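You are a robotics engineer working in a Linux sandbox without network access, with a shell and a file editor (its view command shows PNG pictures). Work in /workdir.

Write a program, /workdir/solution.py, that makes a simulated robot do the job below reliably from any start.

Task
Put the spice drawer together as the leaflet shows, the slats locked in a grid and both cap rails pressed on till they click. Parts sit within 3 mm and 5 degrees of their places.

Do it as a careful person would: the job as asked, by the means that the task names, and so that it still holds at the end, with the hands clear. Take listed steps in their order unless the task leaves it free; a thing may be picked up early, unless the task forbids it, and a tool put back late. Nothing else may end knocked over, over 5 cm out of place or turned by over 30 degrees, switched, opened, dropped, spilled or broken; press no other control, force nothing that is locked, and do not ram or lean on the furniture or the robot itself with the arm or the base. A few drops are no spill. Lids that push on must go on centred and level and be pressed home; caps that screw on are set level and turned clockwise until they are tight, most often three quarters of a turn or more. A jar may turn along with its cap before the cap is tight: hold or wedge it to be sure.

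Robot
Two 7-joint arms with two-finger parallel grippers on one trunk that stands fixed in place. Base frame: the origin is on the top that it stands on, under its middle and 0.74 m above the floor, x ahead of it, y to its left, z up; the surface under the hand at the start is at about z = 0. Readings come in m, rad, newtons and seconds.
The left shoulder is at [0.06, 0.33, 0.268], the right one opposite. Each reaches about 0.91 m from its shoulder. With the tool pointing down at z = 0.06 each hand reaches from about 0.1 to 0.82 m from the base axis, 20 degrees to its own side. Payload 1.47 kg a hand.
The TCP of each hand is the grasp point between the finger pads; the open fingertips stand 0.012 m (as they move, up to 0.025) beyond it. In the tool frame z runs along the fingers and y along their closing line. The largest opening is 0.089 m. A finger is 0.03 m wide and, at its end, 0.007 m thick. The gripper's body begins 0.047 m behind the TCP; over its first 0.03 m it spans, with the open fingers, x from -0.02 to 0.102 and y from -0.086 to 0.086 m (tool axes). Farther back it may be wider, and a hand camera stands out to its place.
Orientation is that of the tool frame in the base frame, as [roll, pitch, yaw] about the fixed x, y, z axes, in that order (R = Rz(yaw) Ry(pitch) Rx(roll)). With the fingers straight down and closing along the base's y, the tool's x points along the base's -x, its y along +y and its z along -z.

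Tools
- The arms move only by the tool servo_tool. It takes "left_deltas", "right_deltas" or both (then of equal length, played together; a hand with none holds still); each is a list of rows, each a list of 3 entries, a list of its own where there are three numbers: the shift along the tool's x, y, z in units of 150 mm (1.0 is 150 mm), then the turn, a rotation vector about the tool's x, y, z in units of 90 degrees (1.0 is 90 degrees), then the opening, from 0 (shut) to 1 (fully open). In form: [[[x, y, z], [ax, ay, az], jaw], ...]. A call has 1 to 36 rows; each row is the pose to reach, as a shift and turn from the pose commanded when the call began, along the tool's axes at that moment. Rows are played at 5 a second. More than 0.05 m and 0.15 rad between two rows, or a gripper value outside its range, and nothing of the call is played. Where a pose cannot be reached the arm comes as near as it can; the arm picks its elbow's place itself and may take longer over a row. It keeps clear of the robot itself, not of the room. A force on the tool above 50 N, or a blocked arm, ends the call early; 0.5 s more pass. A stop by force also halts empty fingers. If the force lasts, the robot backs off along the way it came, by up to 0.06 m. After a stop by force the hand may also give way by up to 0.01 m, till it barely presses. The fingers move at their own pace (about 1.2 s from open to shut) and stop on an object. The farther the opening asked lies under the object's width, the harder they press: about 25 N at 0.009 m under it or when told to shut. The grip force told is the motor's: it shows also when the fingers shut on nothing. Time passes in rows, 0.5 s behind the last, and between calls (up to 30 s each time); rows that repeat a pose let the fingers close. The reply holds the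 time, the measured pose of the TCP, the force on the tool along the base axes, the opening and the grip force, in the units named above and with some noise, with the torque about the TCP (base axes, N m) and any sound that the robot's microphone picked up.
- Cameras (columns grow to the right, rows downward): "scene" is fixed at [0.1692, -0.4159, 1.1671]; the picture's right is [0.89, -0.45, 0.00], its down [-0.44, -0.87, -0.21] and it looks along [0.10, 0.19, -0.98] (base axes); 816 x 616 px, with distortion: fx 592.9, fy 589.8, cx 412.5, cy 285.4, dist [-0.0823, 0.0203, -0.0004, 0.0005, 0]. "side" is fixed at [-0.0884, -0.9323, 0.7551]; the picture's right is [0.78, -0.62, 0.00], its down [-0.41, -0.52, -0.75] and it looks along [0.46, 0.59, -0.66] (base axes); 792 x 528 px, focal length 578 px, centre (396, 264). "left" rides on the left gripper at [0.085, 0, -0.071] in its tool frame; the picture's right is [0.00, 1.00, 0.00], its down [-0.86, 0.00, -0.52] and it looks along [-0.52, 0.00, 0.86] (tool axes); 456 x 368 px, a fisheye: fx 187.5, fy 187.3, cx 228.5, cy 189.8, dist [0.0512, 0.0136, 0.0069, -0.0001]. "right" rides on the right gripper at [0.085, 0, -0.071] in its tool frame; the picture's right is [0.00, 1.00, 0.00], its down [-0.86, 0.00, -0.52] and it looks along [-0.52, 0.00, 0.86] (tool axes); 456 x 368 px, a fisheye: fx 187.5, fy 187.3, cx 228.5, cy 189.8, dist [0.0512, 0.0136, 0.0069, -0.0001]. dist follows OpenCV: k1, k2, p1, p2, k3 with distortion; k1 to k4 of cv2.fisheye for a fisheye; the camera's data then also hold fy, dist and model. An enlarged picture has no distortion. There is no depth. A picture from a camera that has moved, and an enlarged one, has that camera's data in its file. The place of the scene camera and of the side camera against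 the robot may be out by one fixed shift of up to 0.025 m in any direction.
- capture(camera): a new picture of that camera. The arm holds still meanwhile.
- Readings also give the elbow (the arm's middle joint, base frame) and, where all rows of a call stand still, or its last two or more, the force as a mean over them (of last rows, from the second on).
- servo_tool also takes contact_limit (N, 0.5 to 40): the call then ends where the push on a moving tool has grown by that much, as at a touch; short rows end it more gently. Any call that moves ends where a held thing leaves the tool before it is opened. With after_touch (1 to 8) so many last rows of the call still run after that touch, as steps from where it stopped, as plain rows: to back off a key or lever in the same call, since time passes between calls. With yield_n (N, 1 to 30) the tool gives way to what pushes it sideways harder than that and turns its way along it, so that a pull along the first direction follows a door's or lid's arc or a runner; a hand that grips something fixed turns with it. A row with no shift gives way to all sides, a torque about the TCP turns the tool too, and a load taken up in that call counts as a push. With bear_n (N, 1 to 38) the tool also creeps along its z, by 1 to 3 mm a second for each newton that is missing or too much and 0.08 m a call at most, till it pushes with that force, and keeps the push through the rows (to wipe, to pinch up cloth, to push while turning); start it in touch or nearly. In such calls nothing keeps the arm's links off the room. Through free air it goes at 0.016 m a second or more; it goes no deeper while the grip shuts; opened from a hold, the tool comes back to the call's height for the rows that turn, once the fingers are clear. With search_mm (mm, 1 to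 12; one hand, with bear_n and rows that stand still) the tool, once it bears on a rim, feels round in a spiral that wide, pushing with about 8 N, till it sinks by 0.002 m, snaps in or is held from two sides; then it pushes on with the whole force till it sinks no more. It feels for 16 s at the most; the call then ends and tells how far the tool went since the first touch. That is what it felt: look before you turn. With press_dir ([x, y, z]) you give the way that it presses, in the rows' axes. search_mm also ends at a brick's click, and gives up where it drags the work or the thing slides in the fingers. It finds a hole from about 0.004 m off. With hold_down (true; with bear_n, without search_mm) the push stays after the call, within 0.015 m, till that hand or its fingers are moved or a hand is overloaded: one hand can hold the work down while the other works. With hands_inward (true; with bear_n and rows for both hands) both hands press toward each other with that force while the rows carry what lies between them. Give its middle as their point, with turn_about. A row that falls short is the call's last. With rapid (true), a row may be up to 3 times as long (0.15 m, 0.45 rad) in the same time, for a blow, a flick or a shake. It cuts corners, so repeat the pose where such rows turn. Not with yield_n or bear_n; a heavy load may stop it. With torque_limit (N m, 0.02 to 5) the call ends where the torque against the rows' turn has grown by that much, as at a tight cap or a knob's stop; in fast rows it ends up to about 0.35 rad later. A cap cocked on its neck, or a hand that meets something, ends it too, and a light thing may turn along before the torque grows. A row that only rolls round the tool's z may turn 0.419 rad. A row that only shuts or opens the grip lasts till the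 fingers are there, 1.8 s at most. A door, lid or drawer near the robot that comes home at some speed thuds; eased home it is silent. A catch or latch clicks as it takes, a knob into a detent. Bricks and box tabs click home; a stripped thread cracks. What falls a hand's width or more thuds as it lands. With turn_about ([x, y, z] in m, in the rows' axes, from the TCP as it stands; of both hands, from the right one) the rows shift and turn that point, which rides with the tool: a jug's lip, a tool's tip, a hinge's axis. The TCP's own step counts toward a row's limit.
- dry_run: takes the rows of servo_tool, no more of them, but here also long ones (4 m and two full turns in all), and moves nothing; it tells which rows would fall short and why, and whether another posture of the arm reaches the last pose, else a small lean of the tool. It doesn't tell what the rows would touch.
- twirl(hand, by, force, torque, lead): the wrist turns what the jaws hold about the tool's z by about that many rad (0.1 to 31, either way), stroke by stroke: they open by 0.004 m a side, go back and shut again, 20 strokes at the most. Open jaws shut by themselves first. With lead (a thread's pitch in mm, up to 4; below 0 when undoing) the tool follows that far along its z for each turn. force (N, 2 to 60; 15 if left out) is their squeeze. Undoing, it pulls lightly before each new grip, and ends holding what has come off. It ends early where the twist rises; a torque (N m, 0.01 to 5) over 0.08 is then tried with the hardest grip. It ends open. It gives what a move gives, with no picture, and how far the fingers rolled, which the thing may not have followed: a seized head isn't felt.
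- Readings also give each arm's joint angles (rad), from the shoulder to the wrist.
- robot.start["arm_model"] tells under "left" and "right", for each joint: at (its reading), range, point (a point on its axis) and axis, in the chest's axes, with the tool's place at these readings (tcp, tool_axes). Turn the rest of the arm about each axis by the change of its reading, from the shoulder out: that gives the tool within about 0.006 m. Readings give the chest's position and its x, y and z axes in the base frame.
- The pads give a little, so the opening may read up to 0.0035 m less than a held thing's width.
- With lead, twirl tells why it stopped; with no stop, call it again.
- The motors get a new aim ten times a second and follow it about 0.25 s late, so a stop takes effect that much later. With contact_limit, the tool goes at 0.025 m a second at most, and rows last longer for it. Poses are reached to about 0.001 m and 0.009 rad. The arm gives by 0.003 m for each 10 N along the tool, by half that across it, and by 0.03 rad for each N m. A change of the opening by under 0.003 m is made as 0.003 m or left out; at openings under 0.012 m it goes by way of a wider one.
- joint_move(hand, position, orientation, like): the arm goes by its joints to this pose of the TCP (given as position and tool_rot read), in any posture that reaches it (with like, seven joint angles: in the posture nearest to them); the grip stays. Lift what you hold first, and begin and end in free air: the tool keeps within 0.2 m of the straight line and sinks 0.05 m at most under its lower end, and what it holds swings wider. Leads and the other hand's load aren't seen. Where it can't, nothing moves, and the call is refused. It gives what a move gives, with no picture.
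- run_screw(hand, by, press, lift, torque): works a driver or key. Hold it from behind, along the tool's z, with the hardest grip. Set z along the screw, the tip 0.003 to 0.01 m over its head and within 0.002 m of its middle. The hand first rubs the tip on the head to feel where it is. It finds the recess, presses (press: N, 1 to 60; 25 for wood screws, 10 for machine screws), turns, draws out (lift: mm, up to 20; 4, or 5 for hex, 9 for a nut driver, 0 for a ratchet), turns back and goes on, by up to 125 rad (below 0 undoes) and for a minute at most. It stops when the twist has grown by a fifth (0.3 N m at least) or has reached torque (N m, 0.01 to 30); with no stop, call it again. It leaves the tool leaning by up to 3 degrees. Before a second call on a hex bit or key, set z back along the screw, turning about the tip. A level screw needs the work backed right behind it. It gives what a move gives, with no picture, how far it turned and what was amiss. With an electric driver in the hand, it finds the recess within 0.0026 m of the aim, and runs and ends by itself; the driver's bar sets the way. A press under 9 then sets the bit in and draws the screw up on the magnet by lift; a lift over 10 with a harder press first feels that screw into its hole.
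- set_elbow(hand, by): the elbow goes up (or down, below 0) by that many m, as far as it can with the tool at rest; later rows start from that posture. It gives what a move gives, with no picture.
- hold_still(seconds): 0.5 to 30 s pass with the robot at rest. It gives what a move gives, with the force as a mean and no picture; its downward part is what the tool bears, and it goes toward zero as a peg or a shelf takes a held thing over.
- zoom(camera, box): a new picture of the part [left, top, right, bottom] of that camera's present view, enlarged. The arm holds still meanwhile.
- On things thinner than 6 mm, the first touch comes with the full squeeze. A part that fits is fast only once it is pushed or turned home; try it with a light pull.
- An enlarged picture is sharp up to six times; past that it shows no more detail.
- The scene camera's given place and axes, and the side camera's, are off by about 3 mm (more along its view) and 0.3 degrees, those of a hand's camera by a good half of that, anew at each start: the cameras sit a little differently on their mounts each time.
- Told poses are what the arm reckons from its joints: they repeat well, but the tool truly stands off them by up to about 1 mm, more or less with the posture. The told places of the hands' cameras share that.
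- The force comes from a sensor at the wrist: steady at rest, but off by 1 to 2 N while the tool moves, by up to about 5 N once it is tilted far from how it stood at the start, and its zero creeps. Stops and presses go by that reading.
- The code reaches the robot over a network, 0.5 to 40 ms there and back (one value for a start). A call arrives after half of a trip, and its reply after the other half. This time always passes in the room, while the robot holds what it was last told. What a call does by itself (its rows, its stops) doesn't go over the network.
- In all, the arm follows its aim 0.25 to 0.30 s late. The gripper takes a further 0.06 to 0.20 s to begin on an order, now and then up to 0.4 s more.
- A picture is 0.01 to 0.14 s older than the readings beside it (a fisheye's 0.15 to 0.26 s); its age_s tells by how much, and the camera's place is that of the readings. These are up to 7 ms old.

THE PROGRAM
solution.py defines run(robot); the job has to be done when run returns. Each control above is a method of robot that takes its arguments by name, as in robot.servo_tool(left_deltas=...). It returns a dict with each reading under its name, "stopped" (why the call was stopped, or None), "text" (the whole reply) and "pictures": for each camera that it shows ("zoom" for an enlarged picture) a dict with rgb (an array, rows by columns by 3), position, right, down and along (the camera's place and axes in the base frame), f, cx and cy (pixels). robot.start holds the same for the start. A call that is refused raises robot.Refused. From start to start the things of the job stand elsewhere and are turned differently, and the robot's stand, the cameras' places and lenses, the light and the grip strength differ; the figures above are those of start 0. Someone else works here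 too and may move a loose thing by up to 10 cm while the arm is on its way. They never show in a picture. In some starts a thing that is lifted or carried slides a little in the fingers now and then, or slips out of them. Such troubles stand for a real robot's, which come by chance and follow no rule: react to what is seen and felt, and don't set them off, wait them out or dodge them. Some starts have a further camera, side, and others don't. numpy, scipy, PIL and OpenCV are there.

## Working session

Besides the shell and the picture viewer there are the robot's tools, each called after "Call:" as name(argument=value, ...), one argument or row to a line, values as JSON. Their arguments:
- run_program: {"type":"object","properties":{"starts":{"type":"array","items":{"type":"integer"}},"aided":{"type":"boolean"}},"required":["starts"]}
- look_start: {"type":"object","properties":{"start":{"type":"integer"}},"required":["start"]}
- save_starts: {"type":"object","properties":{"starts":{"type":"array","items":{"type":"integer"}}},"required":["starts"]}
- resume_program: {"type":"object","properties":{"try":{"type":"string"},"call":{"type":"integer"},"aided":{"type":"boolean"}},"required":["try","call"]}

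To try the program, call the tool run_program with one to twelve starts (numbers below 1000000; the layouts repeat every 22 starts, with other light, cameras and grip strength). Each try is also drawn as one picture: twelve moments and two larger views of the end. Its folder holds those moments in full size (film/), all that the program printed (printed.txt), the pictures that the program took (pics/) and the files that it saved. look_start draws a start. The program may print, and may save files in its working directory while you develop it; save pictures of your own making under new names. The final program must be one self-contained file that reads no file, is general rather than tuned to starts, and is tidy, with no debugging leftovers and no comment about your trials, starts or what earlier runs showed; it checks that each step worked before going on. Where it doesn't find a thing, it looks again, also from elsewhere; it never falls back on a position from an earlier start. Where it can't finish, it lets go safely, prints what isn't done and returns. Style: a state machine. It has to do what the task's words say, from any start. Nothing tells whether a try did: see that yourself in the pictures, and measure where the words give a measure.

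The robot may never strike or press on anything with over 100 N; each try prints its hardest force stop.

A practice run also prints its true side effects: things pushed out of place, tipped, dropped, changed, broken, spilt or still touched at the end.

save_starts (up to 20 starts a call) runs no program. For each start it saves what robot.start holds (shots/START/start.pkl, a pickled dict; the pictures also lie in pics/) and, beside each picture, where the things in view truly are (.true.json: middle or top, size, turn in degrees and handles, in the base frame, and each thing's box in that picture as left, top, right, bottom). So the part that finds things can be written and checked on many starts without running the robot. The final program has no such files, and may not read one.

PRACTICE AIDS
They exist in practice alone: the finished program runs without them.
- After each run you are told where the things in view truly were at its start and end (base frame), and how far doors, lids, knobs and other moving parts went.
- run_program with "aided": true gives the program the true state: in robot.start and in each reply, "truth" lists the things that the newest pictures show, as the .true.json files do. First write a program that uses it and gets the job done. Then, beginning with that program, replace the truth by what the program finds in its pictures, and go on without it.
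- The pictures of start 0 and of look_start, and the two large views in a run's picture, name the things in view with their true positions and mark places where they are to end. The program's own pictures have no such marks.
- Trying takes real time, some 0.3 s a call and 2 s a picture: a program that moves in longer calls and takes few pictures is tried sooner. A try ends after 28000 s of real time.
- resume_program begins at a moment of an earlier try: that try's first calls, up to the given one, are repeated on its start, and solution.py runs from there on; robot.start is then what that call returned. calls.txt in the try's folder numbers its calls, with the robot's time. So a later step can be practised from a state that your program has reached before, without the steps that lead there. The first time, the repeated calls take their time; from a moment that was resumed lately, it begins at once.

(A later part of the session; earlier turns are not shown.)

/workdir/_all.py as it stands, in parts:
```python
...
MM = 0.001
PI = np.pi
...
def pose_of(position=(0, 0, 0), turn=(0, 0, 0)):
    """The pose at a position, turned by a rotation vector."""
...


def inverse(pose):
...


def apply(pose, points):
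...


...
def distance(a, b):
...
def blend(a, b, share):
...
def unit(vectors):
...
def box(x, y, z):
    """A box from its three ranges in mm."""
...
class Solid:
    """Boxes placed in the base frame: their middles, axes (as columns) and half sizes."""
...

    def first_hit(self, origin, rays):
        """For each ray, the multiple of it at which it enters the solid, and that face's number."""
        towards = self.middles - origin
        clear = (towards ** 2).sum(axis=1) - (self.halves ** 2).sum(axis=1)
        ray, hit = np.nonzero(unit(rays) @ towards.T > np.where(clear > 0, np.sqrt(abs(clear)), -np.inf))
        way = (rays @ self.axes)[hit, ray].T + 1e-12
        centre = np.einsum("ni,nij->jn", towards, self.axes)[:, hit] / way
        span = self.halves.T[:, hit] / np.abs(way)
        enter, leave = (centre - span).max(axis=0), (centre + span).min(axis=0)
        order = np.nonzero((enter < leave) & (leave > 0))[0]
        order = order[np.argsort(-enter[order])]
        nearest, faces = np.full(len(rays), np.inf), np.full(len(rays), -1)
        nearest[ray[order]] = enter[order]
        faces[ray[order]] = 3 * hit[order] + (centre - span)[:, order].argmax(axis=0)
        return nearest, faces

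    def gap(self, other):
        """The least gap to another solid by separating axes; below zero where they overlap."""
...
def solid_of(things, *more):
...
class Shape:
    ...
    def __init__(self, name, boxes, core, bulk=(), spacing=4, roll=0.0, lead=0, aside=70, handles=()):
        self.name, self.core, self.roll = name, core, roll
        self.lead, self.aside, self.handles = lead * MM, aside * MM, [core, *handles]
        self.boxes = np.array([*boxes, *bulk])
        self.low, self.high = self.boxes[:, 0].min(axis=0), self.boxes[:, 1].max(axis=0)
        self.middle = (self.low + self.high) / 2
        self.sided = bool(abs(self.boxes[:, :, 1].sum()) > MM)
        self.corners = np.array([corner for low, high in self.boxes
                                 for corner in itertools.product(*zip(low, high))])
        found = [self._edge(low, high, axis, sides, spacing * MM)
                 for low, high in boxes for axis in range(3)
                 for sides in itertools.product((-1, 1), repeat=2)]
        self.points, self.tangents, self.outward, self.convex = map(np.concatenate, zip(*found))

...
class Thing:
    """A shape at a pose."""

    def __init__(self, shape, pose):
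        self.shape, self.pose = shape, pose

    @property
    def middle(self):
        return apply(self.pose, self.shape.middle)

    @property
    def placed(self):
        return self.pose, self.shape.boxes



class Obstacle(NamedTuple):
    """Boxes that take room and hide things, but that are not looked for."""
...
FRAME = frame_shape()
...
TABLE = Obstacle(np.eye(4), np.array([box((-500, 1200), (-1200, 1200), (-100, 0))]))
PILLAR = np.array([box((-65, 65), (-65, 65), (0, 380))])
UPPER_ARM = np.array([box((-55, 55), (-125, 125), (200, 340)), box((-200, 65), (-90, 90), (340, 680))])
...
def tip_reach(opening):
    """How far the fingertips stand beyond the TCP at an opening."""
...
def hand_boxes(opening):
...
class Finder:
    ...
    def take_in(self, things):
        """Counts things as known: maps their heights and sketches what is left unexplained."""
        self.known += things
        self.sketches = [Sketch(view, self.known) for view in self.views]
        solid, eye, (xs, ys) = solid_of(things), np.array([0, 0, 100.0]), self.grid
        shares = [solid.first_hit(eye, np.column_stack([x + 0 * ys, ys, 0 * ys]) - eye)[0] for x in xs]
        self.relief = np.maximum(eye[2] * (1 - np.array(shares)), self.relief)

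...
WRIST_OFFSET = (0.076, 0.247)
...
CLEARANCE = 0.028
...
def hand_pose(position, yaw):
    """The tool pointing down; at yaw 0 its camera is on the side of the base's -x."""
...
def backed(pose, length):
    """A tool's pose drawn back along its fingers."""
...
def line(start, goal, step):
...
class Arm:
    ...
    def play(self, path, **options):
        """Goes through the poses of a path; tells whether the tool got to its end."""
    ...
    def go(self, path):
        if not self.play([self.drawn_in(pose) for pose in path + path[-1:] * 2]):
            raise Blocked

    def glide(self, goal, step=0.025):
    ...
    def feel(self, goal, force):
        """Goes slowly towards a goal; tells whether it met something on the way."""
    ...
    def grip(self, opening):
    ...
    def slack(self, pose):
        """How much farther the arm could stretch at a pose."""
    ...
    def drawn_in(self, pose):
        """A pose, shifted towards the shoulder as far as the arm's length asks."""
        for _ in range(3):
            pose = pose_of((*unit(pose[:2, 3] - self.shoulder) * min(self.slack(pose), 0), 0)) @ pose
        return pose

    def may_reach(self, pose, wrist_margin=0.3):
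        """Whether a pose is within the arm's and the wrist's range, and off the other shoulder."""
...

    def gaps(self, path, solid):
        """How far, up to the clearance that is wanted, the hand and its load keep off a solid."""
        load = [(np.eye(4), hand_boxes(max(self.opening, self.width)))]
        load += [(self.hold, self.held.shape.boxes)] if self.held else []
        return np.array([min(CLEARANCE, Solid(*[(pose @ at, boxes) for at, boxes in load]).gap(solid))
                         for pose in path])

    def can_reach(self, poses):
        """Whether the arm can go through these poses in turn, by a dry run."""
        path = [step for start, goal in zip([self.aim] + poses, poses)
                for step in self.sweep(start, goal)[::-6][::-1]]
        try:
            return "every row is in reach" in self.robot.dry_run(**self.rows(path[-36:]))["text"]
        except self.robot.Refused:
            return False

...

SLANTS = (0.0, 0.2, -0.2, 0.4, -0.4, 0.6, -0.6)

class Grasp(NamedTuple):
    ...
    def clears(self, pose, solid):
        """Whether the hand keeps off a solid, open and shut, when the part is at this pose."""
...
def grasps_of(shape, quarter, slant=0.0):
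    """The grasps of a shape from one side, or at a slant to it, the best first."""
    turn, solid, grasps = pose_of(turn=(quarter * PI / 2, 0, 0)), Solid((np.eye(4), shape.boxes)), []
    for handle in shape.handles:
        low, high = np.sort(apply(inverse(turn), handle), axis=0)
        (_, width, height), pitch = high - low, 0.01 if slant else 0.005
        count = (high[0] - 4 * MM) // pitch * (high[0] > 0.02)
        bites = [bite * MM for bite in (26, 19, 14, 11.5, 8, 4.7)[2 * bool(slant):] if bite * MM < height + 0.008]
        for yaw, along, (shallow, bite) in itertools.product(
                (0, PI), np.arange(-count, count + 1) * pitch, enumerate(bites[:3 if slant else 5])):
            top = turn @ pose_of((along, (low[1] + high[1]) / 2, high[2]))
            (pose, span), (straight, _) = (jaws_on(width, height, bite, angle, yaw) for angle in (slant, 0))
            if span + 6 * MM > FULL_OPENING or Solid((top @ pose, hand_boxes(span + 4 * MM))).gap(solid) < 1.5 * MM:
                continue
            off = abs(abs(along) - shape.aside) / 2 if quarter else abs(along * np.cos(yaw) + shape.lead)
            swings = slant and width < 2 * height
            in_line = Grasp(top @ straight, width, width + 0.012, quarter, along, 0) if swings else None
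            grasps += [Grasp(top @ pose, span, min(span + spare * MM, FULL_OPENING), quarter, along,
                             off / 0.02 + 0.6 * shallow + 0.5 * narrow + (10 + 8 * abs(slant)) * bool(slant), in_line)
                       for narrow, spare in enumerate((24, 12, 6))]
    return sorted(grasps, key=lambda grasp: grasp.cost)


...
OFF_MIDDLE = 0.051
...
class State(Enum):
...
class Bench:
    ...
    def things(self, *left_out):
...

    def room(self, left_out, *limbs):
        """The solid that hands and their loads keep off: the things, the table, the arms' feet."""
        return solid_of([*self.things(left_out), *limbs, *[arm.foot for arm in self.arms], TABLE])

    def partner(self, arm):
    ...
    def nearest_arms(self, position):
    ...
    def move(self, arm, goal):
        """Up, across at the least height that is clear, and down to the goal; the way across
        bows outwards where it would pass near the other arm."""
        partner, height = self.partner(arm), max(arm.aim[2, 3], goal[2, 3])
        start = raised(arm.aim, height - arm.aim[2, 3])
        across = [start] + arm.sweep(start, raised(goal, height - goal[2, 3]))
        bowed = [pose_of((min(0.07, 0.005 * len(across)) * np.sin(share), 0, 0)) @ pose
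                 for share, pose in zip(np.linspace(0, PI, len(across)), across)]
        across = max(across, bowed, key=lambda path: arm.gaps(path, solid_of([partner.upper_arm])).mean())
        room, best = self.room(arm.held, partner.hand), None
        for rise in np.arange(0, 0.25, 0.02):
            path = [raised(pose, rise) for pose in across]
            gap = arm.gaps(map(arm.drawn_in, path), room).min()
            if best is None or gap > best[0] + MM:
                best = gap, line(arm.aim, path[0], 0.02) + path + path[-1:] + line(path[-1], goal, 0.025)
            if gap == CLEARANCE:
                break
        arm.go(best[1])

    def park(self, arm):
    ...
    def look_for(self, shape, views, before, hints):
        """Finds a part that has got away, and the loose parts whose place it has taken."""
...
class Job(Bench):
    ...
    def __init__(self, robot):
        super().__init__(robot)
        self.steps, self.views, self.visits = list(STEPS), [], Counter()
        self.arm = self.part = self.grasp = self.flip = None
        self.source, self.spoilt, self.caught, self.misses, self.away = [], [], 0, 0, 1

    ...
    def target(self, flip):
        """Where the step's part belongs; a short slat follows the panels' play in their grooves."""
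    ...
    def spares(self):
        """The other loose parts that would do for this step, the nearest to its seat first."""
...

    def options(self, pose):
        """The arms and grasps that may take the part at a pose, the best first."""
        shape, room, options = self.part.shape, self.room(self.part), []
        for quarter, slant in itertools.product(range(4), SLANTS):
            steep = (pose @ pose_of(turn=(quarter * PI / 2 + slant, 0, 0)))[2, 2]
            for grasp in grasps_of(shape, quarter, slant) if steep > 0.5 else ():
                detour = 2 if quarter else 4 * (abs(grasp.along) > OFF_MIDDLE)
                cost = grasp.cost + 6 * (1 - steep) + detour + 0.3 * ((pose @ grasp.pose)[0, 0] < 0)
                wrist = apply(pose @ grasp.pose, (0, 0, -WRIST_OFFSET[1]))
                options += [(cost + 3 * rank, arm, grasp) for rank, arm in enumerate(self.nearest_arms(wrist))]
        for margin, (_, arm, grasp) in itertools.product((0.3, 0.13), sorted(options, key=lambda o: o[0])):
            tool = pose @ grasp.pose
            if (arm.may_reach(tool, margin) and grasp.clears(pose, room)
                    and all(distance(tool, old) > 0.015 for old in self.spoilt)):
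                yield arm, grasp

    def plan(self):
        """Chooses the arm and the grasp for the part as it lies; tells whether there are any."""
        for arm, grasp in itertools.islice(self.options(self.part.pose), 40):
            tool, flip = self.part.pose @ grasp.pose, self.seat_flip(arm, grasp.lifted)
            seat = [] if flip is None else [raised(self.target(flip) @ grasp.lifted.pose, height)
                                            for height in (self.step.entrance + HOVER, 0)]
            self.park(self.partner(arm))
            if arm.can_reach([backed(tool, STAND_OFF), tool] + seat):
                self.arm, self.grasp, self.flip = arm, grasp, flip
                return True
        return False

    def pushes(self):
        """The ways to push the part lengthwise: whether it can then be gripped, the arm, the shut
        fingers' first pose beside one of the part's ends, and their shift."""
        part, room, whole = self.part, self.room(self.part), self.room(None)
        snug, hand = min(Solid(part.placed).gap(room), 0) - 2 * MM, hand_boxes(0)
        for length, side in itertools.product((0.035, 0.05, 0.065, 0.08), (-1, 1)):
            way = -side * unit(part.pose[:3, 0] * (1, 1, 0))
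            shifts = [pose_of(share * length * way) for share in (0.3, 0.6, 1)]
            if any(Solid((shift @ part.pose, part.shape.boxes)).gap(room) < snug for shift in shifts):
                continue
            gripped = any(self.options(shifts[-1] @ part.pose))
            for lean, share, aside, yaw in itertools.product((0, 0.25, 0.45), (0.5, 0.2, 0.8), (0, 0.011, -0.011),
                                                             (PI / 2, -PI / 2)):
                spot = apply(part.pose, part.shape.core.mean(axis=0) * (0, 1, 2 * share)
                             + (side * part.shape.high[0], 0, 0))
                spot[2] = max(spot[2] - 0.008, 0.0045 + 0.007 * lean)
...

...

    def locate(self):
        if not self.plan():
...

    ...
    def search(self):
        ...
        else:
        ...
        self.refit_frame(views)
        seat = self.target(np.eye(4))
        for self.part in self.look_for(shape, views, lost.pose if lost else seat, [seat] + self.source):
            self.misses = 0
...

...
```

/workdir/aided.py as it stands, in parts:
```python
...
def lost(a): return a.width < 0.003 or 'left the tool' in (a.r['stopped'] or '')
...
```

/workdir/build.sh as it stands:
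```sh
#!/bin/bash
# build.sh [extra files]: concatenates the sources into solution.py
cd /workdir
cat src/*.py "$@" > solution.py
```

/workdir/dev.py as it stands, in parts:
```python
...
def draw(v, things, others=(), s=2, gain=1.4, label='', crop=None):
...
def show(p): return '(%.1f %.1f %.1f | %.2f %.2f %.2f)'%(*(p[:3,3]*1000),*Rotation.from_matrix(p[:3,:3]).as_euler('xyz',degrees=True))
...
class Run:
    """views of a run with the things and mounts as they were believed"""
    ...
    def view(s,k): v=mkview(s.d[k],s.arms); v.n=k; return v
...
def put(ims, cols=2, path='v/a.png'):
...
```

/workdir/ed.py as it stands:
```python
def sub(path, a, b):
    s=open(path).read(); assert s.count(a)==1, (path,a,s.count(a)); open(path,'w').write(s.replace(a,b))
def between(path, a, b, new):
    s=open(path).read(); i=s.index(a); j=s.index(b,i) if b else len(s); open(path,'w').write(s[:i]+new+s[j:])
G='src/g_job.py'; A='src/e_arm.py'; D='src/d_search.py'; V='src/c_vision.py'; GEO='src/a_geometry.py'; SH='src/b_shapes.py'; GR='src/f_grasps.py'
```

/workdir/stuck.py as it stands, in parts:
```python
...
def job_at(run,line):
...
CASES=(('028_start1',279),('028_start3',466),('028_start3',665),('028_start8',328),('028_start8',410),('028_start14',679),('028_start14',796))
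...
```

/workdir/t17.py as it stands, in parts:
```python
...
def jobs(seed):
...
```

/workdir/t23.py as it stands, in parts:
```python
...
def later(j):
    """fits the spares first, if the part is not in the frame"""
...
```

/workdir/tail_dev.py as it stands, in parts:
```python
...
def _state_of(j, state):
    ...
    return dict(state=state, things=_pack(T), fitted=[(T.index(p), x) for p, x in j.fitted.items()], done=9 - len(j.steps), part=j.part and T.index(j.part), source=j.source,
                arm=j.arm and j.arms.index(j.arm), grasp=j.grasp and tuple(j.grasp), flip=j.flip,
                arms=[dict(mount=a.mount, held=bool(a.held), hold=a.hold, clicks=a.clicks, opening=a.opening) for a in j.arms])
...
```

```bash
cd /workdir && grep -v "text" runs/030_start14/log.txt | cut -c1-300
```

```text
    feel True (286.7 -385.4 47.5 | 179.79 0.00 -96.43) [-0.3  -0.3   0.6  -0.01 -0.09 -0.01]
    drag True (285.5 -396.6 47.6 | 179.79 0.00 -96.43) (285.3 -396.5 47.6 | -180.00 0.00 -96.45) [ 0.1   2.3   3.5  -0.04 -0.01 -0.01]
    drag True (283.4 -409.1 47.4 | 179.79 0.11 -96.49) (284.0 -408.5 47.6 | -180.00 0.00 -96.45) [-0.3   1.5   4.5   0.03 -0.01  0.02]
    drag True (282.6 -420.3 47.6 | 179.79 0.11 -96.43) (282.7 -420.4 47.6 | -180.00 0.00 -96.45) [-0.5   3.2   6.7   0.02 -0.01 -0.01]
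    after (282.7 -420.6 96.1 | 179.79 0.00 -96.43) (282.7 -420.4 97.6 | -180.00 0.00 -96.45)
    rail (360.8 -678.0 0.8 | 0.01 0.36 178.66)
    feel True (360.8 -678.1 38.6 | 179.91 -0.11 -91.39) [0.   0.   0.5  0.05 0.05 0.  ]
    drag True (361.5 -667.7 38.6 | 179.97 -0.40 -91.50) (361.1 -666.0 38.6 | -180.00 0.00 -91.34) [-0.1  -2.2   3.6  -0.02 -0.01 -0.01]
    drag True (361.4 -654.6 38.4 | 179.97 -0.29 -91.39) (361.3 -654.0 38.6 | -180.00 0.00 -91.34) [ 0.1  -1.5   4.2  -0.01  0.03 -0.01]
    drag True (361.4 -643.5 38.4 | -179.97 -0.40 -91.50) (361.6 -642.0 38.6 | -180.00 0.00 -91.34) [-0.4  -2.2   4.4  -0.06 -0.01 -0.01]
    after (361.5 -641.8 86.9 | 179.91 -0.23 -91.39) (361.6 -642.0 88.6 | -180.00 0.00 -91.34)
FINISH [the near long slat] call 1102 t=2615 cpu=0
```

```bash
cd /workdir && python - <<'E'
from ed import *
# wall
sub(SH,"""PILLAR = np.array(""","""BACK_WALL = Obstacle(pose_of((0.72, 0, 0)), np.array([box((0, 200), (-1200, 1200), (0, 1200))]))
PILLAR = np.array(""")
sub(GEO,"""    def first_hit(self, origin, rays):""","""    @property
    def farthest(self):
        \"\"\"How far it reaches along the base's x.\"\"\"
        return (self.middles[:, 0] + (np.abs(self.axes[:, 0]) * self.halves).sum(axis=1)).max()

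    def first_hit(self, origin, rays):""")
sub(A,"""        if not self.play([self.drawn_in(pose) for pose in path + path[-1:] * 2]):
            raise Blocked""","""        path = [self.aim] + [self.drawn_in(pose) for pose in path + path[-1:] * 2]
        if not self.play([step for pair in itertools.pairwise(path) for step in line(*pair, 0.045)]):
            raise Blocked""")
sub(A,"""        \"\"\"A pose, shifted towards the shoulder as far as the arm's length asks.\"\"\"
        for _ in range(3):
            pose = pose_of((*unit(pose[:2, 3] - self.shoulder) * min(self.slack(pose), 0), 0)) @ pose
        return pose""","""        \"\"\"A pose, drawn in as far as the arm's length and the wall behind the table ask.\"\"\"
        for _ in range(3):
            pose = pose_of((*unit(pose[:2, 3] - self.shoulder) * min(self.slack(pose), 0), 0)) @ pose
        return pose_of((min(BACK_WALL.pose[0, 3] - self.body(pose).farthest, 0), 0, 0)) @ pose""")
between(A,"    def gaps(self, path, solid):","    def can_reach","""    def body(self, pose):
        \"\"\"The hand and its load, with the tool at a pose.\"\"\"
        load = [(pose @ self.hold, self.held.shape.boxes)] if self.held else []
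        return Solid((pose, hand_boxes(max(self.opening, self.width))), *load)

    def gaps(self, path, solid):
        \"\"\"How far, up to the clearance that is wanted, the hand and its load keep off a solid.\"\"\"
        return np.array([min(CLEARANCE, self.body(pose).gap(solid)) for pose in path])

""")
sub(G,"""        room, best = self.room(arm.held, partner.hand), None""","""        room, best = self.room(arm.held, partner.hand), None""")
sub(G,"""        \"\"\"The solid that hands and their loads keep off: the things, the table, the arms' feet.\"\"\"
        return solid_of([*self.things(left_out), *limbs, *[arm.foot for arm in self.arms], TABLE])""",
"""        \"\"\"The solid that hands and their loads keep off: the things, the table, the arms' feet.\"\"\"
        return solid_of([*self.things(left_out), *more, *[arm.foot for arm in self.arms], TABLE])""")
sub(G,"def room(self, left_out, *limbs):","def room(self, left_out, *more):")
# relief
sub(GEO,"""        self.boxes = np.array([*boxes, *bulk])""","""        self.body, self.boxes = np.array(boxes), np.array([*boxes, *bulk])""")
sub(D,"""        solid, eye, (xs, ys) = solid_of(things), np.array([0, 0, 100.0]), self.grid
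""","""        solid = Solid(*[(thing.pose, thing.shape.body) for thing in things])
        eye, (xs, ys) = np.array([0, 0, 100.0]), self.grid
""")
# options
between(G,"    def options(self, pose):","    def plan(self):","""    def options(self, pose):
        \"\"\"The arms and grasps that may take the part at a pose, the best first; those that bring
        a wrist near its stop come last.\"\"\"
        room, grasps, ranking, cramped = self.room(self.part, BACK_WALL), [], [], []
        for quarter, slant in itertools.product(range(4), SLANTS):
            steep = (pose @ pose_of(turn=(quarter * PI / 2 + slant, 0, 0)))[2, 2]
            for grasp in grasps_of(self.part.shape, quarter, slant) if steep > 0.5 else ():
                detour = 2 if quarter else 4 * (abs(grasp.along) > OFF_MIDDLE)
                cost = grasp.cost + 6 * (1 - steep) + detour + 0.3 * ((pose @ grasp.pose)[0, 0] < 0)
                arms = self.nearest_arms(apply(pose @ grasp.pose, (0, 0, -WRIST_OFFSET[1])))
                ranking += [(cost + 3 * rank, len(grasps), arm) for rank, arm in enumerate(arms)]
                grasps.append(grasp)
        clear = cache(lambda number: grasps[number].clears(pose, room))
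        for _, number, arm in sorted(ranking):
            tool = pose @ grasps[number].pose
            if (all(distance(tool, old) > 0.015 for old in self.spoilt)
                    and arm.may_reach(tool, 0.13) and clear(number)):
                if arm.may_reach(tool):
                    yield arm, grasps[number]
                else:
                    cramped.append((arm, grasps[number]))
        yield from cramped

""")
between(G,"    def pushes(self):","    def locate(self):","""    def pokes(self, way):
        \"\"\"Poses of the shut fingers a little behind the part's end, to push it along a level way.\"\"\"
        part, yaw = self.part, np.arctan2(way[1], way[0])
        end = -np.sign(way @ part.pose[:3, 0]) * part.shape.high[0]
        for roll, lean, share, aside, turn in itertools.product(
                (0, 0.25, -0.25, 0.45, -0.45), (0, 0.25, 0.45), (0.5, 0.2, 0.8), (0, 0.011, -0.011), (1, -1)):
            spot = apply(part.pose, part.shape.core.mean(axis=0) * (0, 1, 2 * share) + (end, 0, 0))
            spot[2] = max(spot[2] - 0.008, 0.0045 + 0.007 * lean + 0.0155 * abs(roll))
            yield (pose_of(spot, (0, 0, yaw)) @ pose_of((-0.02 - 0.02 * lean, aside, 0), (roll, 0, 0))
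                   @ pose_of(turn=(0, lean, 0)) @ hand_pose((0, 0, tip_reach(0)), turn * PI / 2))

    def pushes(self):
        \"\"\"The ways to push the part lengthwise, first those after which it can be gripped: each is
        an arm, the fingers' first pose and their shift.\"\"\"
        part, room, whole = self.part, self.room(self.part, BACK_WALL), self.room(None, BACK_WALL)
        snug, hand, stirs = min(Solid(part.placed).gap(room), 0) - 2 * MM, hand_boxes(0), []
        for length, side in itertools.product((0.04, 0.055, 0.07, 0.085), (1, -1)):
            way = side * unit(part.pose[:3, 0] * (1, 1, 0))
            shifts = [pose_of(share * length * way) for share in (0.3, 0.6, 0.9, 1)]
            if any(Solid((shift @ part.pose, part.shape.boxes)).gap(room) < snug for shift in shifts):
                continue
            shift = pose_of((length + 0.012) * way)
            pushes = [(arm, tips, shift) for tips in self.pokes(way)
                      if Solid((tips, hand), (backed(tips, 0.03), hand)).gap(whole) > 1.5 * MM
                      and Solid((shifts[1] @ tips, hand), (shift @ tips, hand)).gap(room) > 1.5 * MM
                      for arm in self.nearest_arms(part.middle) if arm.may_reach(tips)]
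            if pushes and any(self.options(shifts[2] @ part.pose)):
                yield from pushes[:8]
            else:
                stirs += pushes[:8]
        yield from stirs

    def dislodge(self):
        \"\"\"Gets at a part that cannot be gripped: by taking its like first, else by a push.\"\"\"
        stray = self.part
        if (np.abs(apply(inverse(self.frame.pose), stray.middle)) > FRAME.core[1])[:2].any():
            for self.part in self.spares():
                if self.plan():
                    self.source = [self.part.pose]
                    return State.LOCATE
        self.part = stray
        for arm, tips, shift in self.pushes():
            self.park(self.partner(arm))
            if arm.can_reach([backed(tips, 0.04), tips, shift @ tips]):
                arm.grip(0)
                self.move(arm, backed(tips, 0.04))
                if not arm.feel(tips, 4):
                    arm.feel(shift @ tips, 9)
                    stray.pose = pose_of(max(0, distance(tips, arm.pose) - 0.012) * unit(shift[:3, 3])) @ stray.pose
                arm.glide(blend(arm.aim, tips, 0.2))
                arm.glide(backed(arm.aim, 0.08), 0.012)
                return State.SEARCH
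        self.spoilt = []
        return State.SEARCH if self.visits[State.DISLODGE] < 4 else State.FINISH

""")
sub(G,"""        seat = self.target(np.eye(4))
        for self.part in self.look_for(shape, views, lost.pose if lost else seat, [seat] + self.source):""",
"""        hints = [self.target(np.eye(4))] + self.source + ([lost.pose] if lost else [])
        for self.part in self.look_for(shape, views, hints[-1], hints):""")
sub(G,"self.source, self.spoilt, self.caught","self.source, self.spoilt, self.caught")
E
cat > t24.py <<'E'
from t23 import *
from stuck import job_at, CASES
KEYS={'1':[('017_start24', 0, 1),('017_start24', 7, 5),('017_start24', 7, 7),('017_start24', 8, 6)],'2':[('017_start26', 2, 5),('017_start28', 0, 4),('017_start28', 0, 7),('017_start28', 8, 4),('017_start28', 8, 5)]}
def hard(seed):
    for key,j in jobs(seed):
        if key in KEYS[seed]:
            later(j); yield key,j
    for c in CASES[int(seed)-1::2]: 
        j=job_at(*c); later(j); yield c,j
if __name__=='__main__':
  for key,j in hard(sys.argv[1]):
    part=j.part; t=time.time(); g=any(j.options(part.pose)); t1=time.time()
    print(key,part.shape.name,show(part.pose),'grip',g,'%.0fs'%(t1-t))
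    if g: continue
    for arm,tips,shift in itertools.islice(j.pushes(),1):
        s=unit(shift[:3,3])*(np.linalg.norm(shift[:3,3])-0.012)
        print('   push',arm.name,show(tips),s,'%.0fs'%(time.time()-t1),'then grip',any(j.options(pose_of(s)@part.pose)))
E
python t24.py 1 > /tmp/a1 2>&1 & python t24.py 2 > /tmp/a2 2>&1; wait; cat /tmp/a1 /tmp/a2
```

```text
('017_start24', 0, 1) back panel (320.4 31.4 25.3 | -72.29 0.13 -179.94) grip False 8s
   push right (476.4 -1.8 53.3 | -180.00 0.00 90.06) [-0.04 -0.   -0.  ] 1s then grip True
('017_start24', 7, 5) cap rail (305.7 -350.0 16.0 | 168.45 0.00 -179.82) grip False 5s
   push right (167.6 -365.6 33.3 | 154.22 14.32 -89.82) [0.04   0.0001 0.    ] 12s then grip False
('017_start24', 7, 7) cap rail (304.4 -348.7 9.5 | -90.00 0.00 -179.69) grip False 5s
   push right (166.3 -362.0 33.3 | 154.22 14.32 -89.69) [0.04   0.0002 0.    ] 13s then grip False
('017_start24', 8, 6) cap rail (305.1 -17.6 16.4 | 179.75 -0.01 -4.22) grip False 7s
   push right (166.3 3.7 29.5 | -180.00 0.00 85.78) [ 0.0549 -0.0041  0.    ] 9s then grip True
('028_start1', 279) short slat (342.5 12.0 34.7 | -125.62 -0.44 179.97) grip True 2s
('028_start3', 665) long slat (374.8 -374.2 25.2 | 113.21 -0.49 179.90) grip True 3s
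('028_start8', 410) short slat (315.6 -105.4 38.8 | -89.98 15.49 0.68) grip False 5s
('028_start14', 796) long slat (283.7 -411.5 19.6 | -90.00 -0.41 -6.45) grip True 2s
('017_start26', 2, 5) short slat (325.0 -22.4 2.5 | 0.27 -0.00 179.09) grip False 6s
   push right (203.8 -3.1 45.7 | 180.00 -14.32 -90.91) [ 0.04   -0.0006 -0.    ] 7s then grip True
('017_start28', 0, 4) back panel (321.0 -13.1 3.7 | -12.25 -0.00 178.62) grip False 8s
   push right (477.2 -7.1 54.2 | 180.00 14.32 88.62) [-0.04   0.001  0.   ] 1s then grip True
('017_start28', 0, 7) back panel (316.6 -6.3 2.5 | -19.98 0.00 179.66) grip False 8s
   push right (472.6 -2.0 51.6 | 180.00 14.32 89.66) [-0.04    0.0002 -0.    ] 1s then grip True
('017_start28', 8, 4) cap rail (325.7 -19.6 11.5 | -90.00 0.00 178.80) grip False 8s
('017_start28', 8, 5) cap rail (319.8 -13.1 2.2 | 9.30 -0.14 -179.39) grip False 8s
   push right (179.6 3.7 32.6 | 180.00 14.32 90.61) [ 0.04    0.0004 -0.    ] 10s then grip True
('028_start3', 466) long slat (341.0 -380.9 31.9 | -121.43 -0.49 0.09) grip True 2s
('028_start8', 328) short slat (336.1 53.6 26.0 | -90.00 0.16 179.65) grip True 2s
('028_start14', 679) long slat (324.2 -415.5 20.0 | 90.00 0.06 173.46) grip True 1s
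```

```bash
cd /workdir && sed -i "s/grasp=j.grasp and tuple(j.grasp),/grasp=j.grasp and tuple(j.grasp)[:6],/" tail_dev.py && cat > res.sh <<'E'
#!/bin/bash
# res.sh RUN LINE [steps] [extra files]
cd /workdir; python mkresume.py $1 $2; echo "_CTX['more'] = ${3:-1}" >> /tmp/resume.py; shift; shift; shift; ./build.sh tail_dev.py /tmp/resume.py "$@"
E
chmod +x res.sh; ./res.sh 028_start1 280 3
```

```text
DISLODGE [the right short slat] call 366 t=769 cpu=161
```

Call:
resume_program(
  try="028_start1",
  call=366,
)

```text
start 1: the program ran to its end; ended at 1205 s after 207 calls; force stops 2, the hardest at 50 N; side effects: none; picture: runs/031_start1/film.png
truly, at the start (base frame, m): drawer back panel middle [0.33, 0.025, 0.04], turned -180.0 degrees; spice drawer front middle [0.33, -0.499, 0.055], turned 0.0 degrees; short divider slat middle [0.33, 0.078, 0.032], turned 0.0 degrees; short divider slat middle [0.33, 0.126, 0.032], turned 0.0 degrees; short divider slat middle [0.33, 0.174, 0.032], turned 0.0 degrees; long divider slat middle [0.33, -0.385, 0.032], turned 0.0 degrees; long divider slat middle [0.33, -0.433, 0.032], turned 0.0 degrees; cap rail middle [0.319, 0.259, 0.007], turned -79.0 degrees; cap rail middle [0.362, -0.668, 0.007], turned -79.0 degrees; drawer leaflet middle [0.579, -0.139, 0.133], turned -90.0 degrees; drawer frame middle [0.315, -0.18, 0.046], turned -90.0 degrees
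truly, at the end (base frame, m): drawer back panel middle [0.42, -0.181, 0.043], turned -90.0 degrees; spice drawer front middle [0.189, -0.182, 0.058], turned -90.0 degrees; short divider slat middle [0.315, -0.181, 0.035], turned 0.0 degrees; short divider slat middle [0.315, -0.249, 0.035], turned 0.0 degrees; short divider slat middle [0.316, -0.115, 0.035], turned 0.0 degrees; long divider slat middle [0.33, -0.385, 0.032], turned 0.0 degrees; long divider slat middle [0.33, -0.431, 0.032], turned 0.0 degrees; cap rail middle [0.319, 0.259, 0.007], turned -79.0 degrees; cap rail middle [0.362, -0.668, 0.007], turned -79.0 degrees
Not done: the far long slat, the near long slat, the right cap rail, the left cap rail
extra {'dislodge': 1, 'locate': -4, 'pick': -5, 'align': -6, 'insert': -6, 'verify': -6, 'choose': -8, 'search': 2, 'hand_over': 2} t=1205 cpu=36
```

```bash
cd /workdir && python ph.py 031_start1 1
```

```text
1 DISLODGE [the right short slat] call 368 (342.5 12.0 34.7 | -125.62 -0.44 179.97)
2 LOCATE [the right short slat] call 369 (330.1 128.3 3.3 | 0.02 0.07 -0.06)
4 PICK [the right short slat] call 372 (329.1 126.7 3.5 | 0.03 0.07 -0.04)
    grasp left q 0 along 0 open 30 w 5.9 (0.0 0.0 52.8 | 180.00 0.00 -0.00)
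6 ALIGN [the right short slat] call 378 (329.3 126.1 34.2 | -0.03 0.07 -0.29)
9 INSERT [the right short slat] call 381 (314.4 -232.8 109.2 | -0.03 -0.18 -0.27)
23 VERIFY [the right short slat] call 399 (315.2 -248.6 8.0 | 0.00 0.00 -0.01)
28 CHOOSE [the middle short slat] call 404 (315.5 -249.1 6.7 | -0.40 -0.21 -0.02)
29 LOCATE [the middle short slat] call 404 (342.5 12.0 34.7 | -125.62 -0.44 179.97)
31 SEARCH [the middle short slat] call 408 (342.5 12.0 34.7 | -125.62 -0.44 179.97)
45 LOCATE [the middle short slat] call 431 (337.0 39.7 26.2 | -90.00 -0.09 -176.72)
47 PICK [the middle short slat] call 436 (337.3 39.9 24.6 | -90.03 0.08 -176.70)
    ! left stopped in row 1 (left hand): the held thing left the tool; the commanded pose is now the measured one
    short left 1 (419.8 16.0 35.6 | 156.82 0.06 3.90) of (418.5 20.8 32.5 | 157.11 -0.08 3.30) q [-0.087, 0.382, 0.74, 2.431, 0.372, 0.183, 0.295] stopped in row 1 (left hand
    grasp left q 1 along -80 open 64 w 64.5 (-80.0 -7.8 23.7 | 67.08 0.00 180.00)
51 SEARCH [the middle short slat] call 443 (337.3 39.9 24.6 | -90.03 0.08 -176.70)
82 LOCATE [the middle short slat] call 463 (335.8 12.0 34.9 | -126.79 0.11 -179.93)
84 PICK [the middle short slat] call 466 (336.5 12.6 34.6 | -126.60 0.15 -179.88)
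    grasp left q 2 along -75 open 30 w 6.5 (-75.0 -0.0 -5.8 | -0.00 0.00 0.00)
86 HAND_OVER [the middle short slat] call 472 (337.5 14.3 62.3 | -126.91 0.64 179.79)
    grasp right q 1 along 70 open 78 w 54.0 (70.0 -12.1 27.0 | 90.00 0.00 -180.00)
89 HAND_OVER [the middle short slat] call 490 (334.5 12.4 246.3 | -90.03 -0.42 179.71)
    grasp left q 0 along 0 open 30 w 5.9 (0.0 0.0 52.8 | 180.00 0.00 180.00)
92 ALIGN [the middle short slat] call 510 (305.0 14.2 222.8 | 0.09 -0.14 -0.43)
95 INSERT [the middle short slat] call 513 (315.7 -179.1 108.9 | 0.02 0.03 179.87)
108 VERIFY [the middle short slat] call 530 (315.3 -180.5 8.0 | 0.00 0.00 179.97)
113 CHOOSE [the left short slat] call 535 (315.8 -180.2 7.7 | -0.02 0.03 -179.97)
114 LOCATE [the left short slat] call 535 (330.2 176.4 3.6 | -0.01 -0.05 179.96)
116 PICK [the left short slat] call 538 (329.6 174.8 3.9 | -0.02 -0.05 179.94)
    grasp left q 0 along 0 open 30 w 5.9 (0.0 0.0 52.8 | 180.00 0.00 180.00)
118 ALIGN [the left short slat] call 544 (329.3 174.7 34.0 | 0.02 -0.11 -179.89)
121 INSERT [the left short slat] call 547 (316.4 -126.4 108.5 | 0.20 0.15 -179.99)
135 VERIFY [the left short slat] call 565 (315.7 -113.3 8.0 | 0.00 0.00 179.97)
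140 FINISH [the far long slat] call 570 (316.8 -113.7 7.6 | -0.07 -0.00 179.93)
```

```bash
cd /workdir && sed -n 29,52p runs/031_start1/log.txt | cut -c1-260; python - <<'E'
from dev import *
r=Run('runs/031_start1')
print([(k,d['tag']) for k,d in enumerate(r.d)][:30])
ims=[]
for k in (5,8,13,14,17,22):
    v=r.view(k); im=draw(v,[],s=1,label=str(k)+v.tag); ims.append(cv2.resize(im,(620,int(620*im.shape[0]/im.shape[1]))))
put(ims,3)
E
```

```text
LOCATE [the middle short slat] call 404 t=856 cpu=3
    fit short slat v5-5 (342.6 11.3 35.7 | -126.07 -0.31 179.89) step [-0.1 -1.1 -0.  -8.  -0.2  2.6] sup 0.25 end 0.43 n 129 ev -13
SEARCH [the middle short slat] call 408 t=868 cpu=4
    fit frame v6-12 (314.2 -179.7 -0.0 | 0.00 -0.00 -0.24) step [-0.9  0.8 -0.   0.  -0.  -3.1] sup 0.58 end 0.55 n 2313 ev 534
    fit leaflet v6-12 (481.8 -139.5 4.6 | -30.20 0.18 -89.55) step [ 1.3 -1.1 -1.3 -3.4  2.4  2.2] sup 0.93 end 0.95 n 906 ev 523
    fit long slat v6-12 (329.0 -385.3 4.6 | 3.06 0.13 179.93) step [ 1.8 -0.1 -0.8 54.1  2.  -0.5] sup 0.72 end 0.68 n 610 ev 228
    fit long slat v6-12 (328.8 -429.8 0.1 | -1.64 -0.02 179.97) step [  2.   -1.4  -5.2 -28.6  -0.4   0.7] sup 0.61 end 0.85 n 574 ev 147
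    fit cap rail v6-12 (360.7 -667.0 -3.1 | -2.21 0.35 11.41) step [ -0.9   1.3  -3.1 -38.5   6.3   4.3] sup 0.65 end 0.46 n 461 ev 138
    fit cap rail v6-12 (319.5 260.1 -0.4 | -1.88 -0.30 -169.29) step [  0.6   1.8  -0.8 -32.7  -1.6   1.4] sup 0.73 end 0.69 n 1118 ev 428
    fit short slat v6-12 (329.7 175.7 5.0 | -1.24 -0.02 179.89) step [  0.5   1.3   1.3 -21.5   0.5  -1.2] sup 0.60 end 0.73 n 1607 ev 405
    fit short slat v6-12 (317.5 -178.4 12.4 | 3.23 -0.09 0.10) step [ 3.2  0.2  4.3 56.3 -1.5  1.6] sup 0.14 end 0.16 n 1560 ev -330
    fit short slat v6-12 (339.3 11.6 38.1 | -129.09 -0.12 179.94) step [  3.2  -1.4  -1.7 -60.6  -2.9   4.9] sup 0.33 end 0.37 n 1323 ev -27
    fit short slat v6-12 (339.3 11.6 38.1 | -129.09 -0.12 179.94) step [  3.2  -1.4  -1.7 -60.6  -2.9   4.9] sup 0.33 end 0.37 n 1323 ev -27
    fit short slat v6-12 (337.0 39.7 26.5 | -90.79 -0.29 -176.71) step [  0.4  -1.   -0.5 150.9   1.7  16.8] sup 0.81 end 0.82 n 1559 ev 723
    fit short slat v6-12 (340.1 -14.2 26.1 | 90.23 -0.11 -176.71) step [-0.  -0.1 -0.  18.   0.1 -3.2] sup 0.70 end 0.46 n 1536 ev 537
    fit short slat v6-12 (337.0 39.7 26.2 | -90.00 -0.09 -176.72) step [ 0.  -0.  -0.   0.   0.1  3.5] sup 0.82 end 0.83 n 1549 ev 725
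LOCATE [the middle short slat] call 431 t=916 cpu=15
    fit short slat v13-13 (337.3 39.9 24.6 | -90.03 0.08 -176.70) step [-0.3  1.6 -0.2 -0.6 -0.3  3. ] sup 0.78 end 0.73 n 233 ev 100
PICK [the middle short slat] call 436 t=945 cpu=18
    ! left stopped in row 1 (left hand): the held thing left the tool; the commanded pose is now the measured one
    short left 1 (419.8 16.0 35.6 | 156.82 0.06 3.90) of (418.5 20.8 32.5 | 157.11 -0.08 3.30) q [-0.087, 0.382, 0.74, 2.431, 0.372, 0.183, 0.295] stopped in row 1 (left hand): the held thing left the tool; the commanded pose is now the measured one
    grasp left q 1 along -80 open 64 w 64.5 (-80.0 -7.8 23.7 | 67.08 0.00 180.00)
SEARCH [the middle short slat] call 443 t=957 cpu=18
    fit frame v14-20 (315.6 -179.3 -0.0 | 0.00 -0.00 -0.17) step [ 1.4  0.4 -0.   0.  -0.   1.2] sup 0.55 end 0.50 n 2121 ev 428
[(0, 'locate'), (1, 'align'), (2, 'align'), (3, 'verify'), (4, 'verify'), (5, 'locate'), (6, 'search'), (7, 'search'), (8, 'search'), (9, 'search'), (10, 'search'), (11, 'search'), (12, 'search'), (13, 'locate'), (14, 'search'), (15, 'search'), (16, 'search'), (17, 'search'), (18, 'search'), (19, 'search'), (20, 'search'), (21, 'locate'), (22, 'hand_over'), (23, 'hand_over'), (24, 'align'), (25, 'align'), (26, 'verify'), (27, 'verify'), (28, 'locate'), (29, 'align')]
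```

View /workdir/v/a.png

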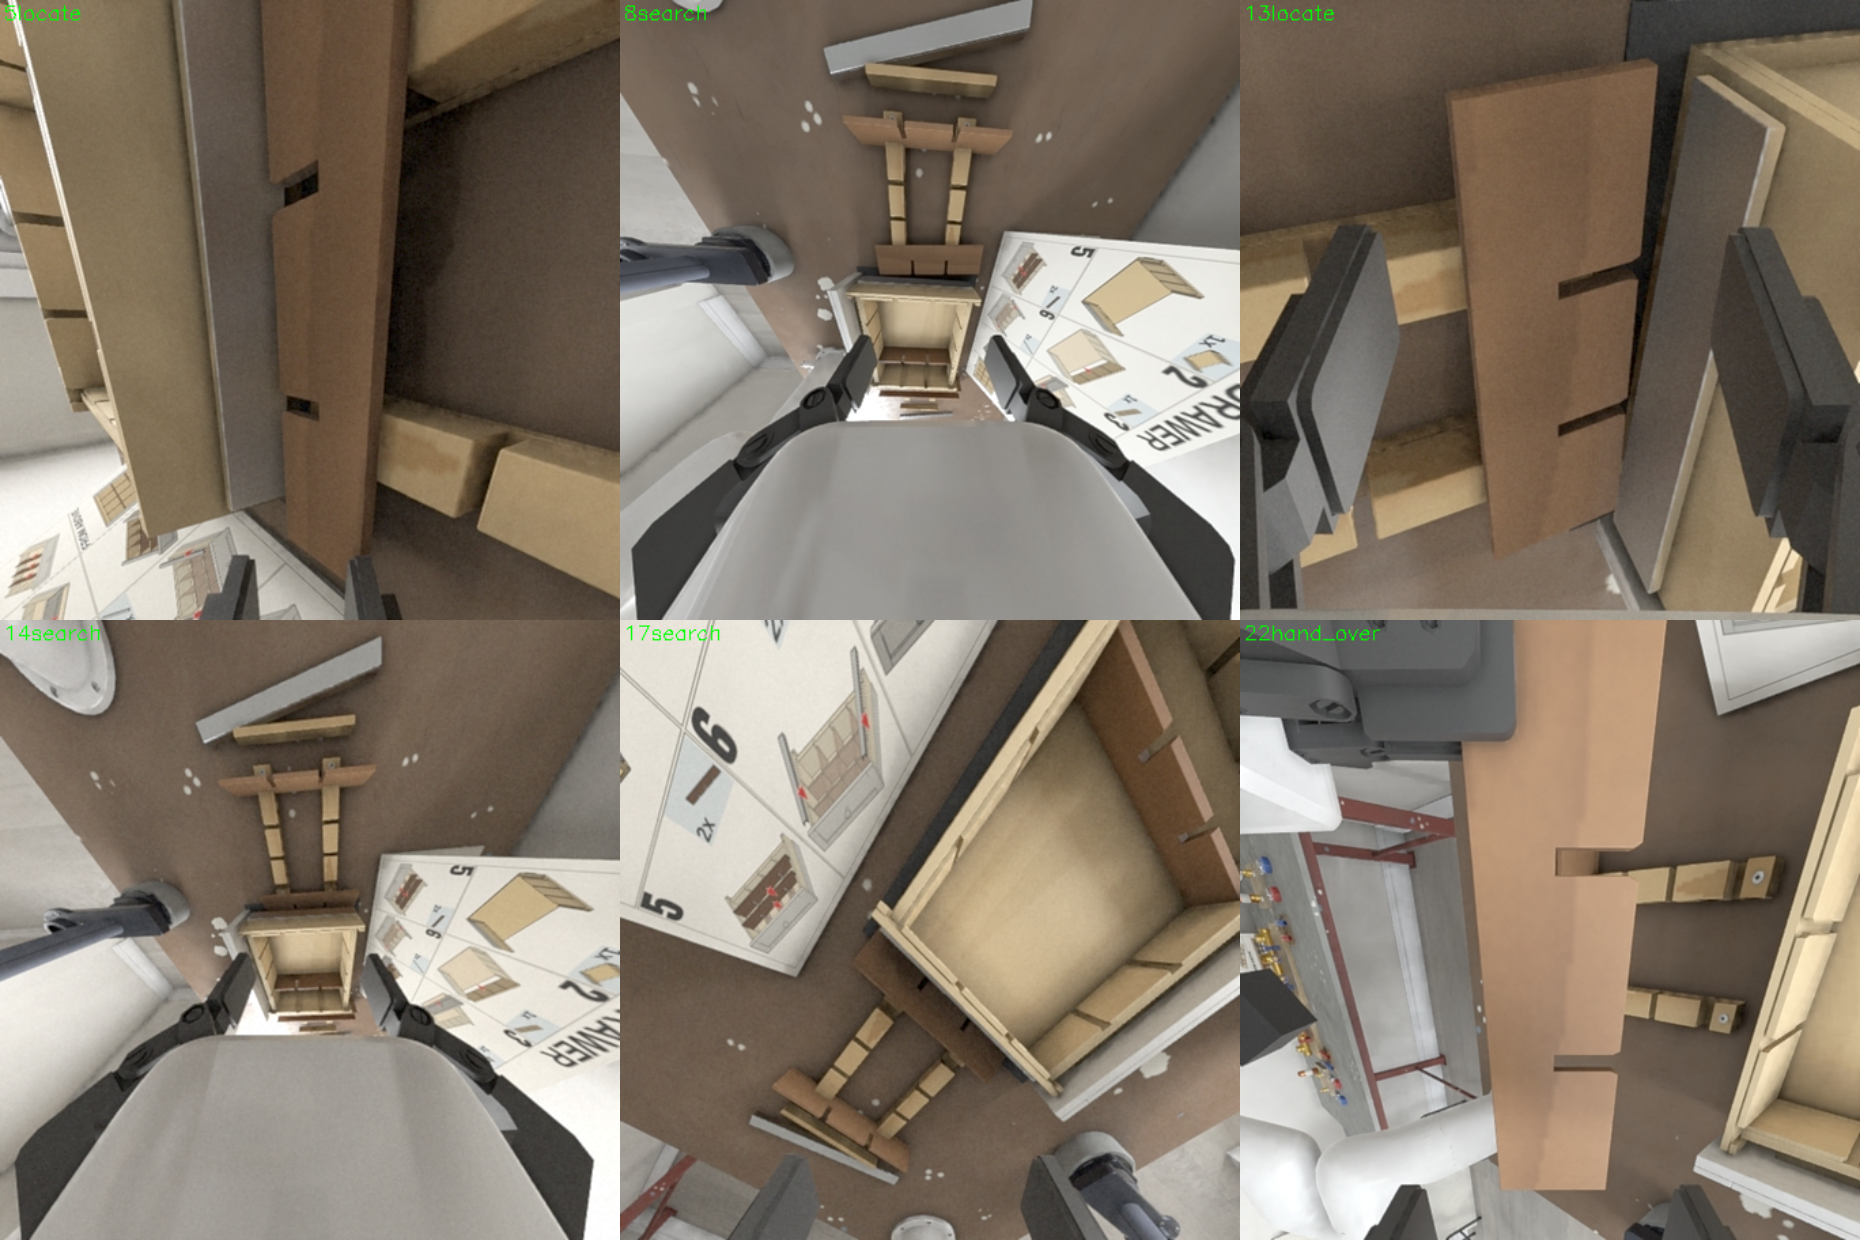

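```bash
cd /workdir && python - <<'E'
from ed import *
sub(GR,"SLANTS = (0.0, 0.2, -0.2, 0.4, -0.4, 0.6, -0.6)","SLANTS = 0.15 * np.arange(-4, 5)")
sub(GR,"""        count = (high[0] - 4 * MM) // pitch * (high[0] > 0.02)
""","""        count, swings = (high[0] - 4 * MM) // pitch * (high[0] > 0.02), slant and width < 2 * height
        if abs(slant) > 0.35 and not swings:
            continue
""")
sub(GR,"""            swings = slant and width < 2 * height
""","")
E
python stuck.py; ./res.sh 028_start14 680 2
```

```text
('028_start1', 279) (342.5 12.0 34.7 | -125.62 -0.44 179.97) 3.8s
    left 2 al -70 w 8.2 op 32.2 cost 11.2 (412.6 18.5 42.1 | 134.21 0.44 -0.03) True
    left 2 al -70 w 8.2 op 32.2 cost 11.2 (412.6 18.5 42.1 | -134.21 -0.44 179.97) True
    left 2 al -70 w 8.2 op 20.2 cost 11.7 (412.6 18.5 42.1 | 134.21 0.44 -0.03) True
('028_start3', 466) (341.0 -380.9 31.9 | -121.43 -0.49 0.09) 8.8s
('028_start3', 665) (374.8 -374.2 25.2 | 113.21 -0.49 179.90) 3.3s
    right 2 al -70 w 10.6 op 22.6 cost 12.9 (444.8 -380.1 32.8 | -130.40 0.49 -0.10) True
    right 2 al -70 w 9.8 op 33.8 cost 13.0 (444.8 -382.3 34.1 | -130.40 0.49 -0.10) True
    right 2 al -80 w 10.6 op 22.6 cost 13.2 (454.8 -380.2 32.7 | -130.40 0.49 -0.10) True
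('028_start8', 328) (336.1 53.6 26.0 | -90.00 0.16 179.65) 1.7s
    left 1 al -80 w 53.4 op 77.4 cost 13.2 (415.9 28.4 33.5 | 162.81 -0.16 -0.35) False
    left 1 al -90 w 53.4 op 77.4 cost 13.5 (425.9 28.3 33.5 | 162.81 -0.16 -0.35) False
    left 1 al 90 w 53.4 op 77.4 cost 13.5 (245.9 29.4 33.0 | 162.81 -0.16 -0.35) False
('028_start8', 410) (315.6 -105.4 38.8 | -89.98 15.49 0.68) 4.1s
('028_start14', 679) (324.2 -415.5 20.0 | 90.00 0.06 173.46) 3.7s
('028_start14', 796) (283.7 -411.5 19.6 | -90.00 -0.41 -6.45) 1.9s
    right 1 al 130 w 54.3 op 60.3 cost 14.9 (415.5 -401.4 35.2 | -171.40 -0.41 -6.45) False
    right 1 al 130 w 53.4 op 77.4 cost 15.1 (415.4 -402.4 30.9 | -162.81 -0.41 -6.45) False
    right 1 al 130 w 53.4 op 65.4 cost 15.6 (415.4 -402.4 30.9 | -162.81 -0.41 -6.45) False
DISLODGE [the far long slat] call 923 t=2238 cpu=591
```

Call:
resume_program(
  try="028_start14",
  call=923,
)

```text
start 14: the program ran to its end; ended at 2466 s after 126 calls; force stops 0; side effects: none; picture: runs/032_start14/film.png
truly, at the start (base frame, m): drawer back panel middle [0.33, 0.025, 0.04], turned 180.0 degrees; spice drawer front middle [0.33, -0.499, 0.055], turned 0.0 degrees; short divider slat middle [0.33, 0.078, 0.032], turned 0.0 degrees; short divider slat middle [0.33, 0.126, 0.032], turned 0.0 degrees; short divider slat middle [0.33, 0.174, 0.032], turned 0.0 degrees; long divider slat middle [0.33, -0.385, 0.032], turned 0.0 degrees; long divider slat middle [0.33, -0.433, 0.032], turned 0.0 degrees; cap rail middle [0.293, 0.28, 0.007], turned 91.0 degrees; cap rail middle [0.362, -0.676, 0.007], turned 88.0 degrees; drawer leaflet middle [0.602, -0.094, 0.133], turned -88.0 degrees; drawer frame middle [0.315, -0.18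, 0.046], turned -90.0 degrees
truly, at the end (base frame, m): drawer back panel middle [0.421, -0.183, 0.043], turned 89.0 degrees; spice drawer front middle [0.19, -0.18, 0.058], turned -91.0 degrees; short divider slat middle [0.316, -0.249, 0.035], turned 0.0 degrees; short divider slat middle [0.317, -0.115, 0.035], turned 0.0 degrees; short divider slat middle [0.317, -0.182, 0.035], turned 0.0 degrees; long divider slat middle [0.283, -0.182, 0.035], turned -91.0 degrees; long divider slat middle [0.35, -0.181, 0.035], turned 89.0 degrees; cap rail middle [0.293, 0.28, 0.007], turned 91.0 degrees; cap rail middle [0.362, -0.676, 0.007], turned 88.0 degrees
Not done: the right cap rail, the left cap rail
extra {'dislodge': 1, 'locate': -6, 'pick': -6, 'align': -7, 'insert': -7, 'verify': -7, 'choose': -9, 'hand_over': 2, 'DROPPED': 1, 'search': 1} t=2466 cpu=17
```

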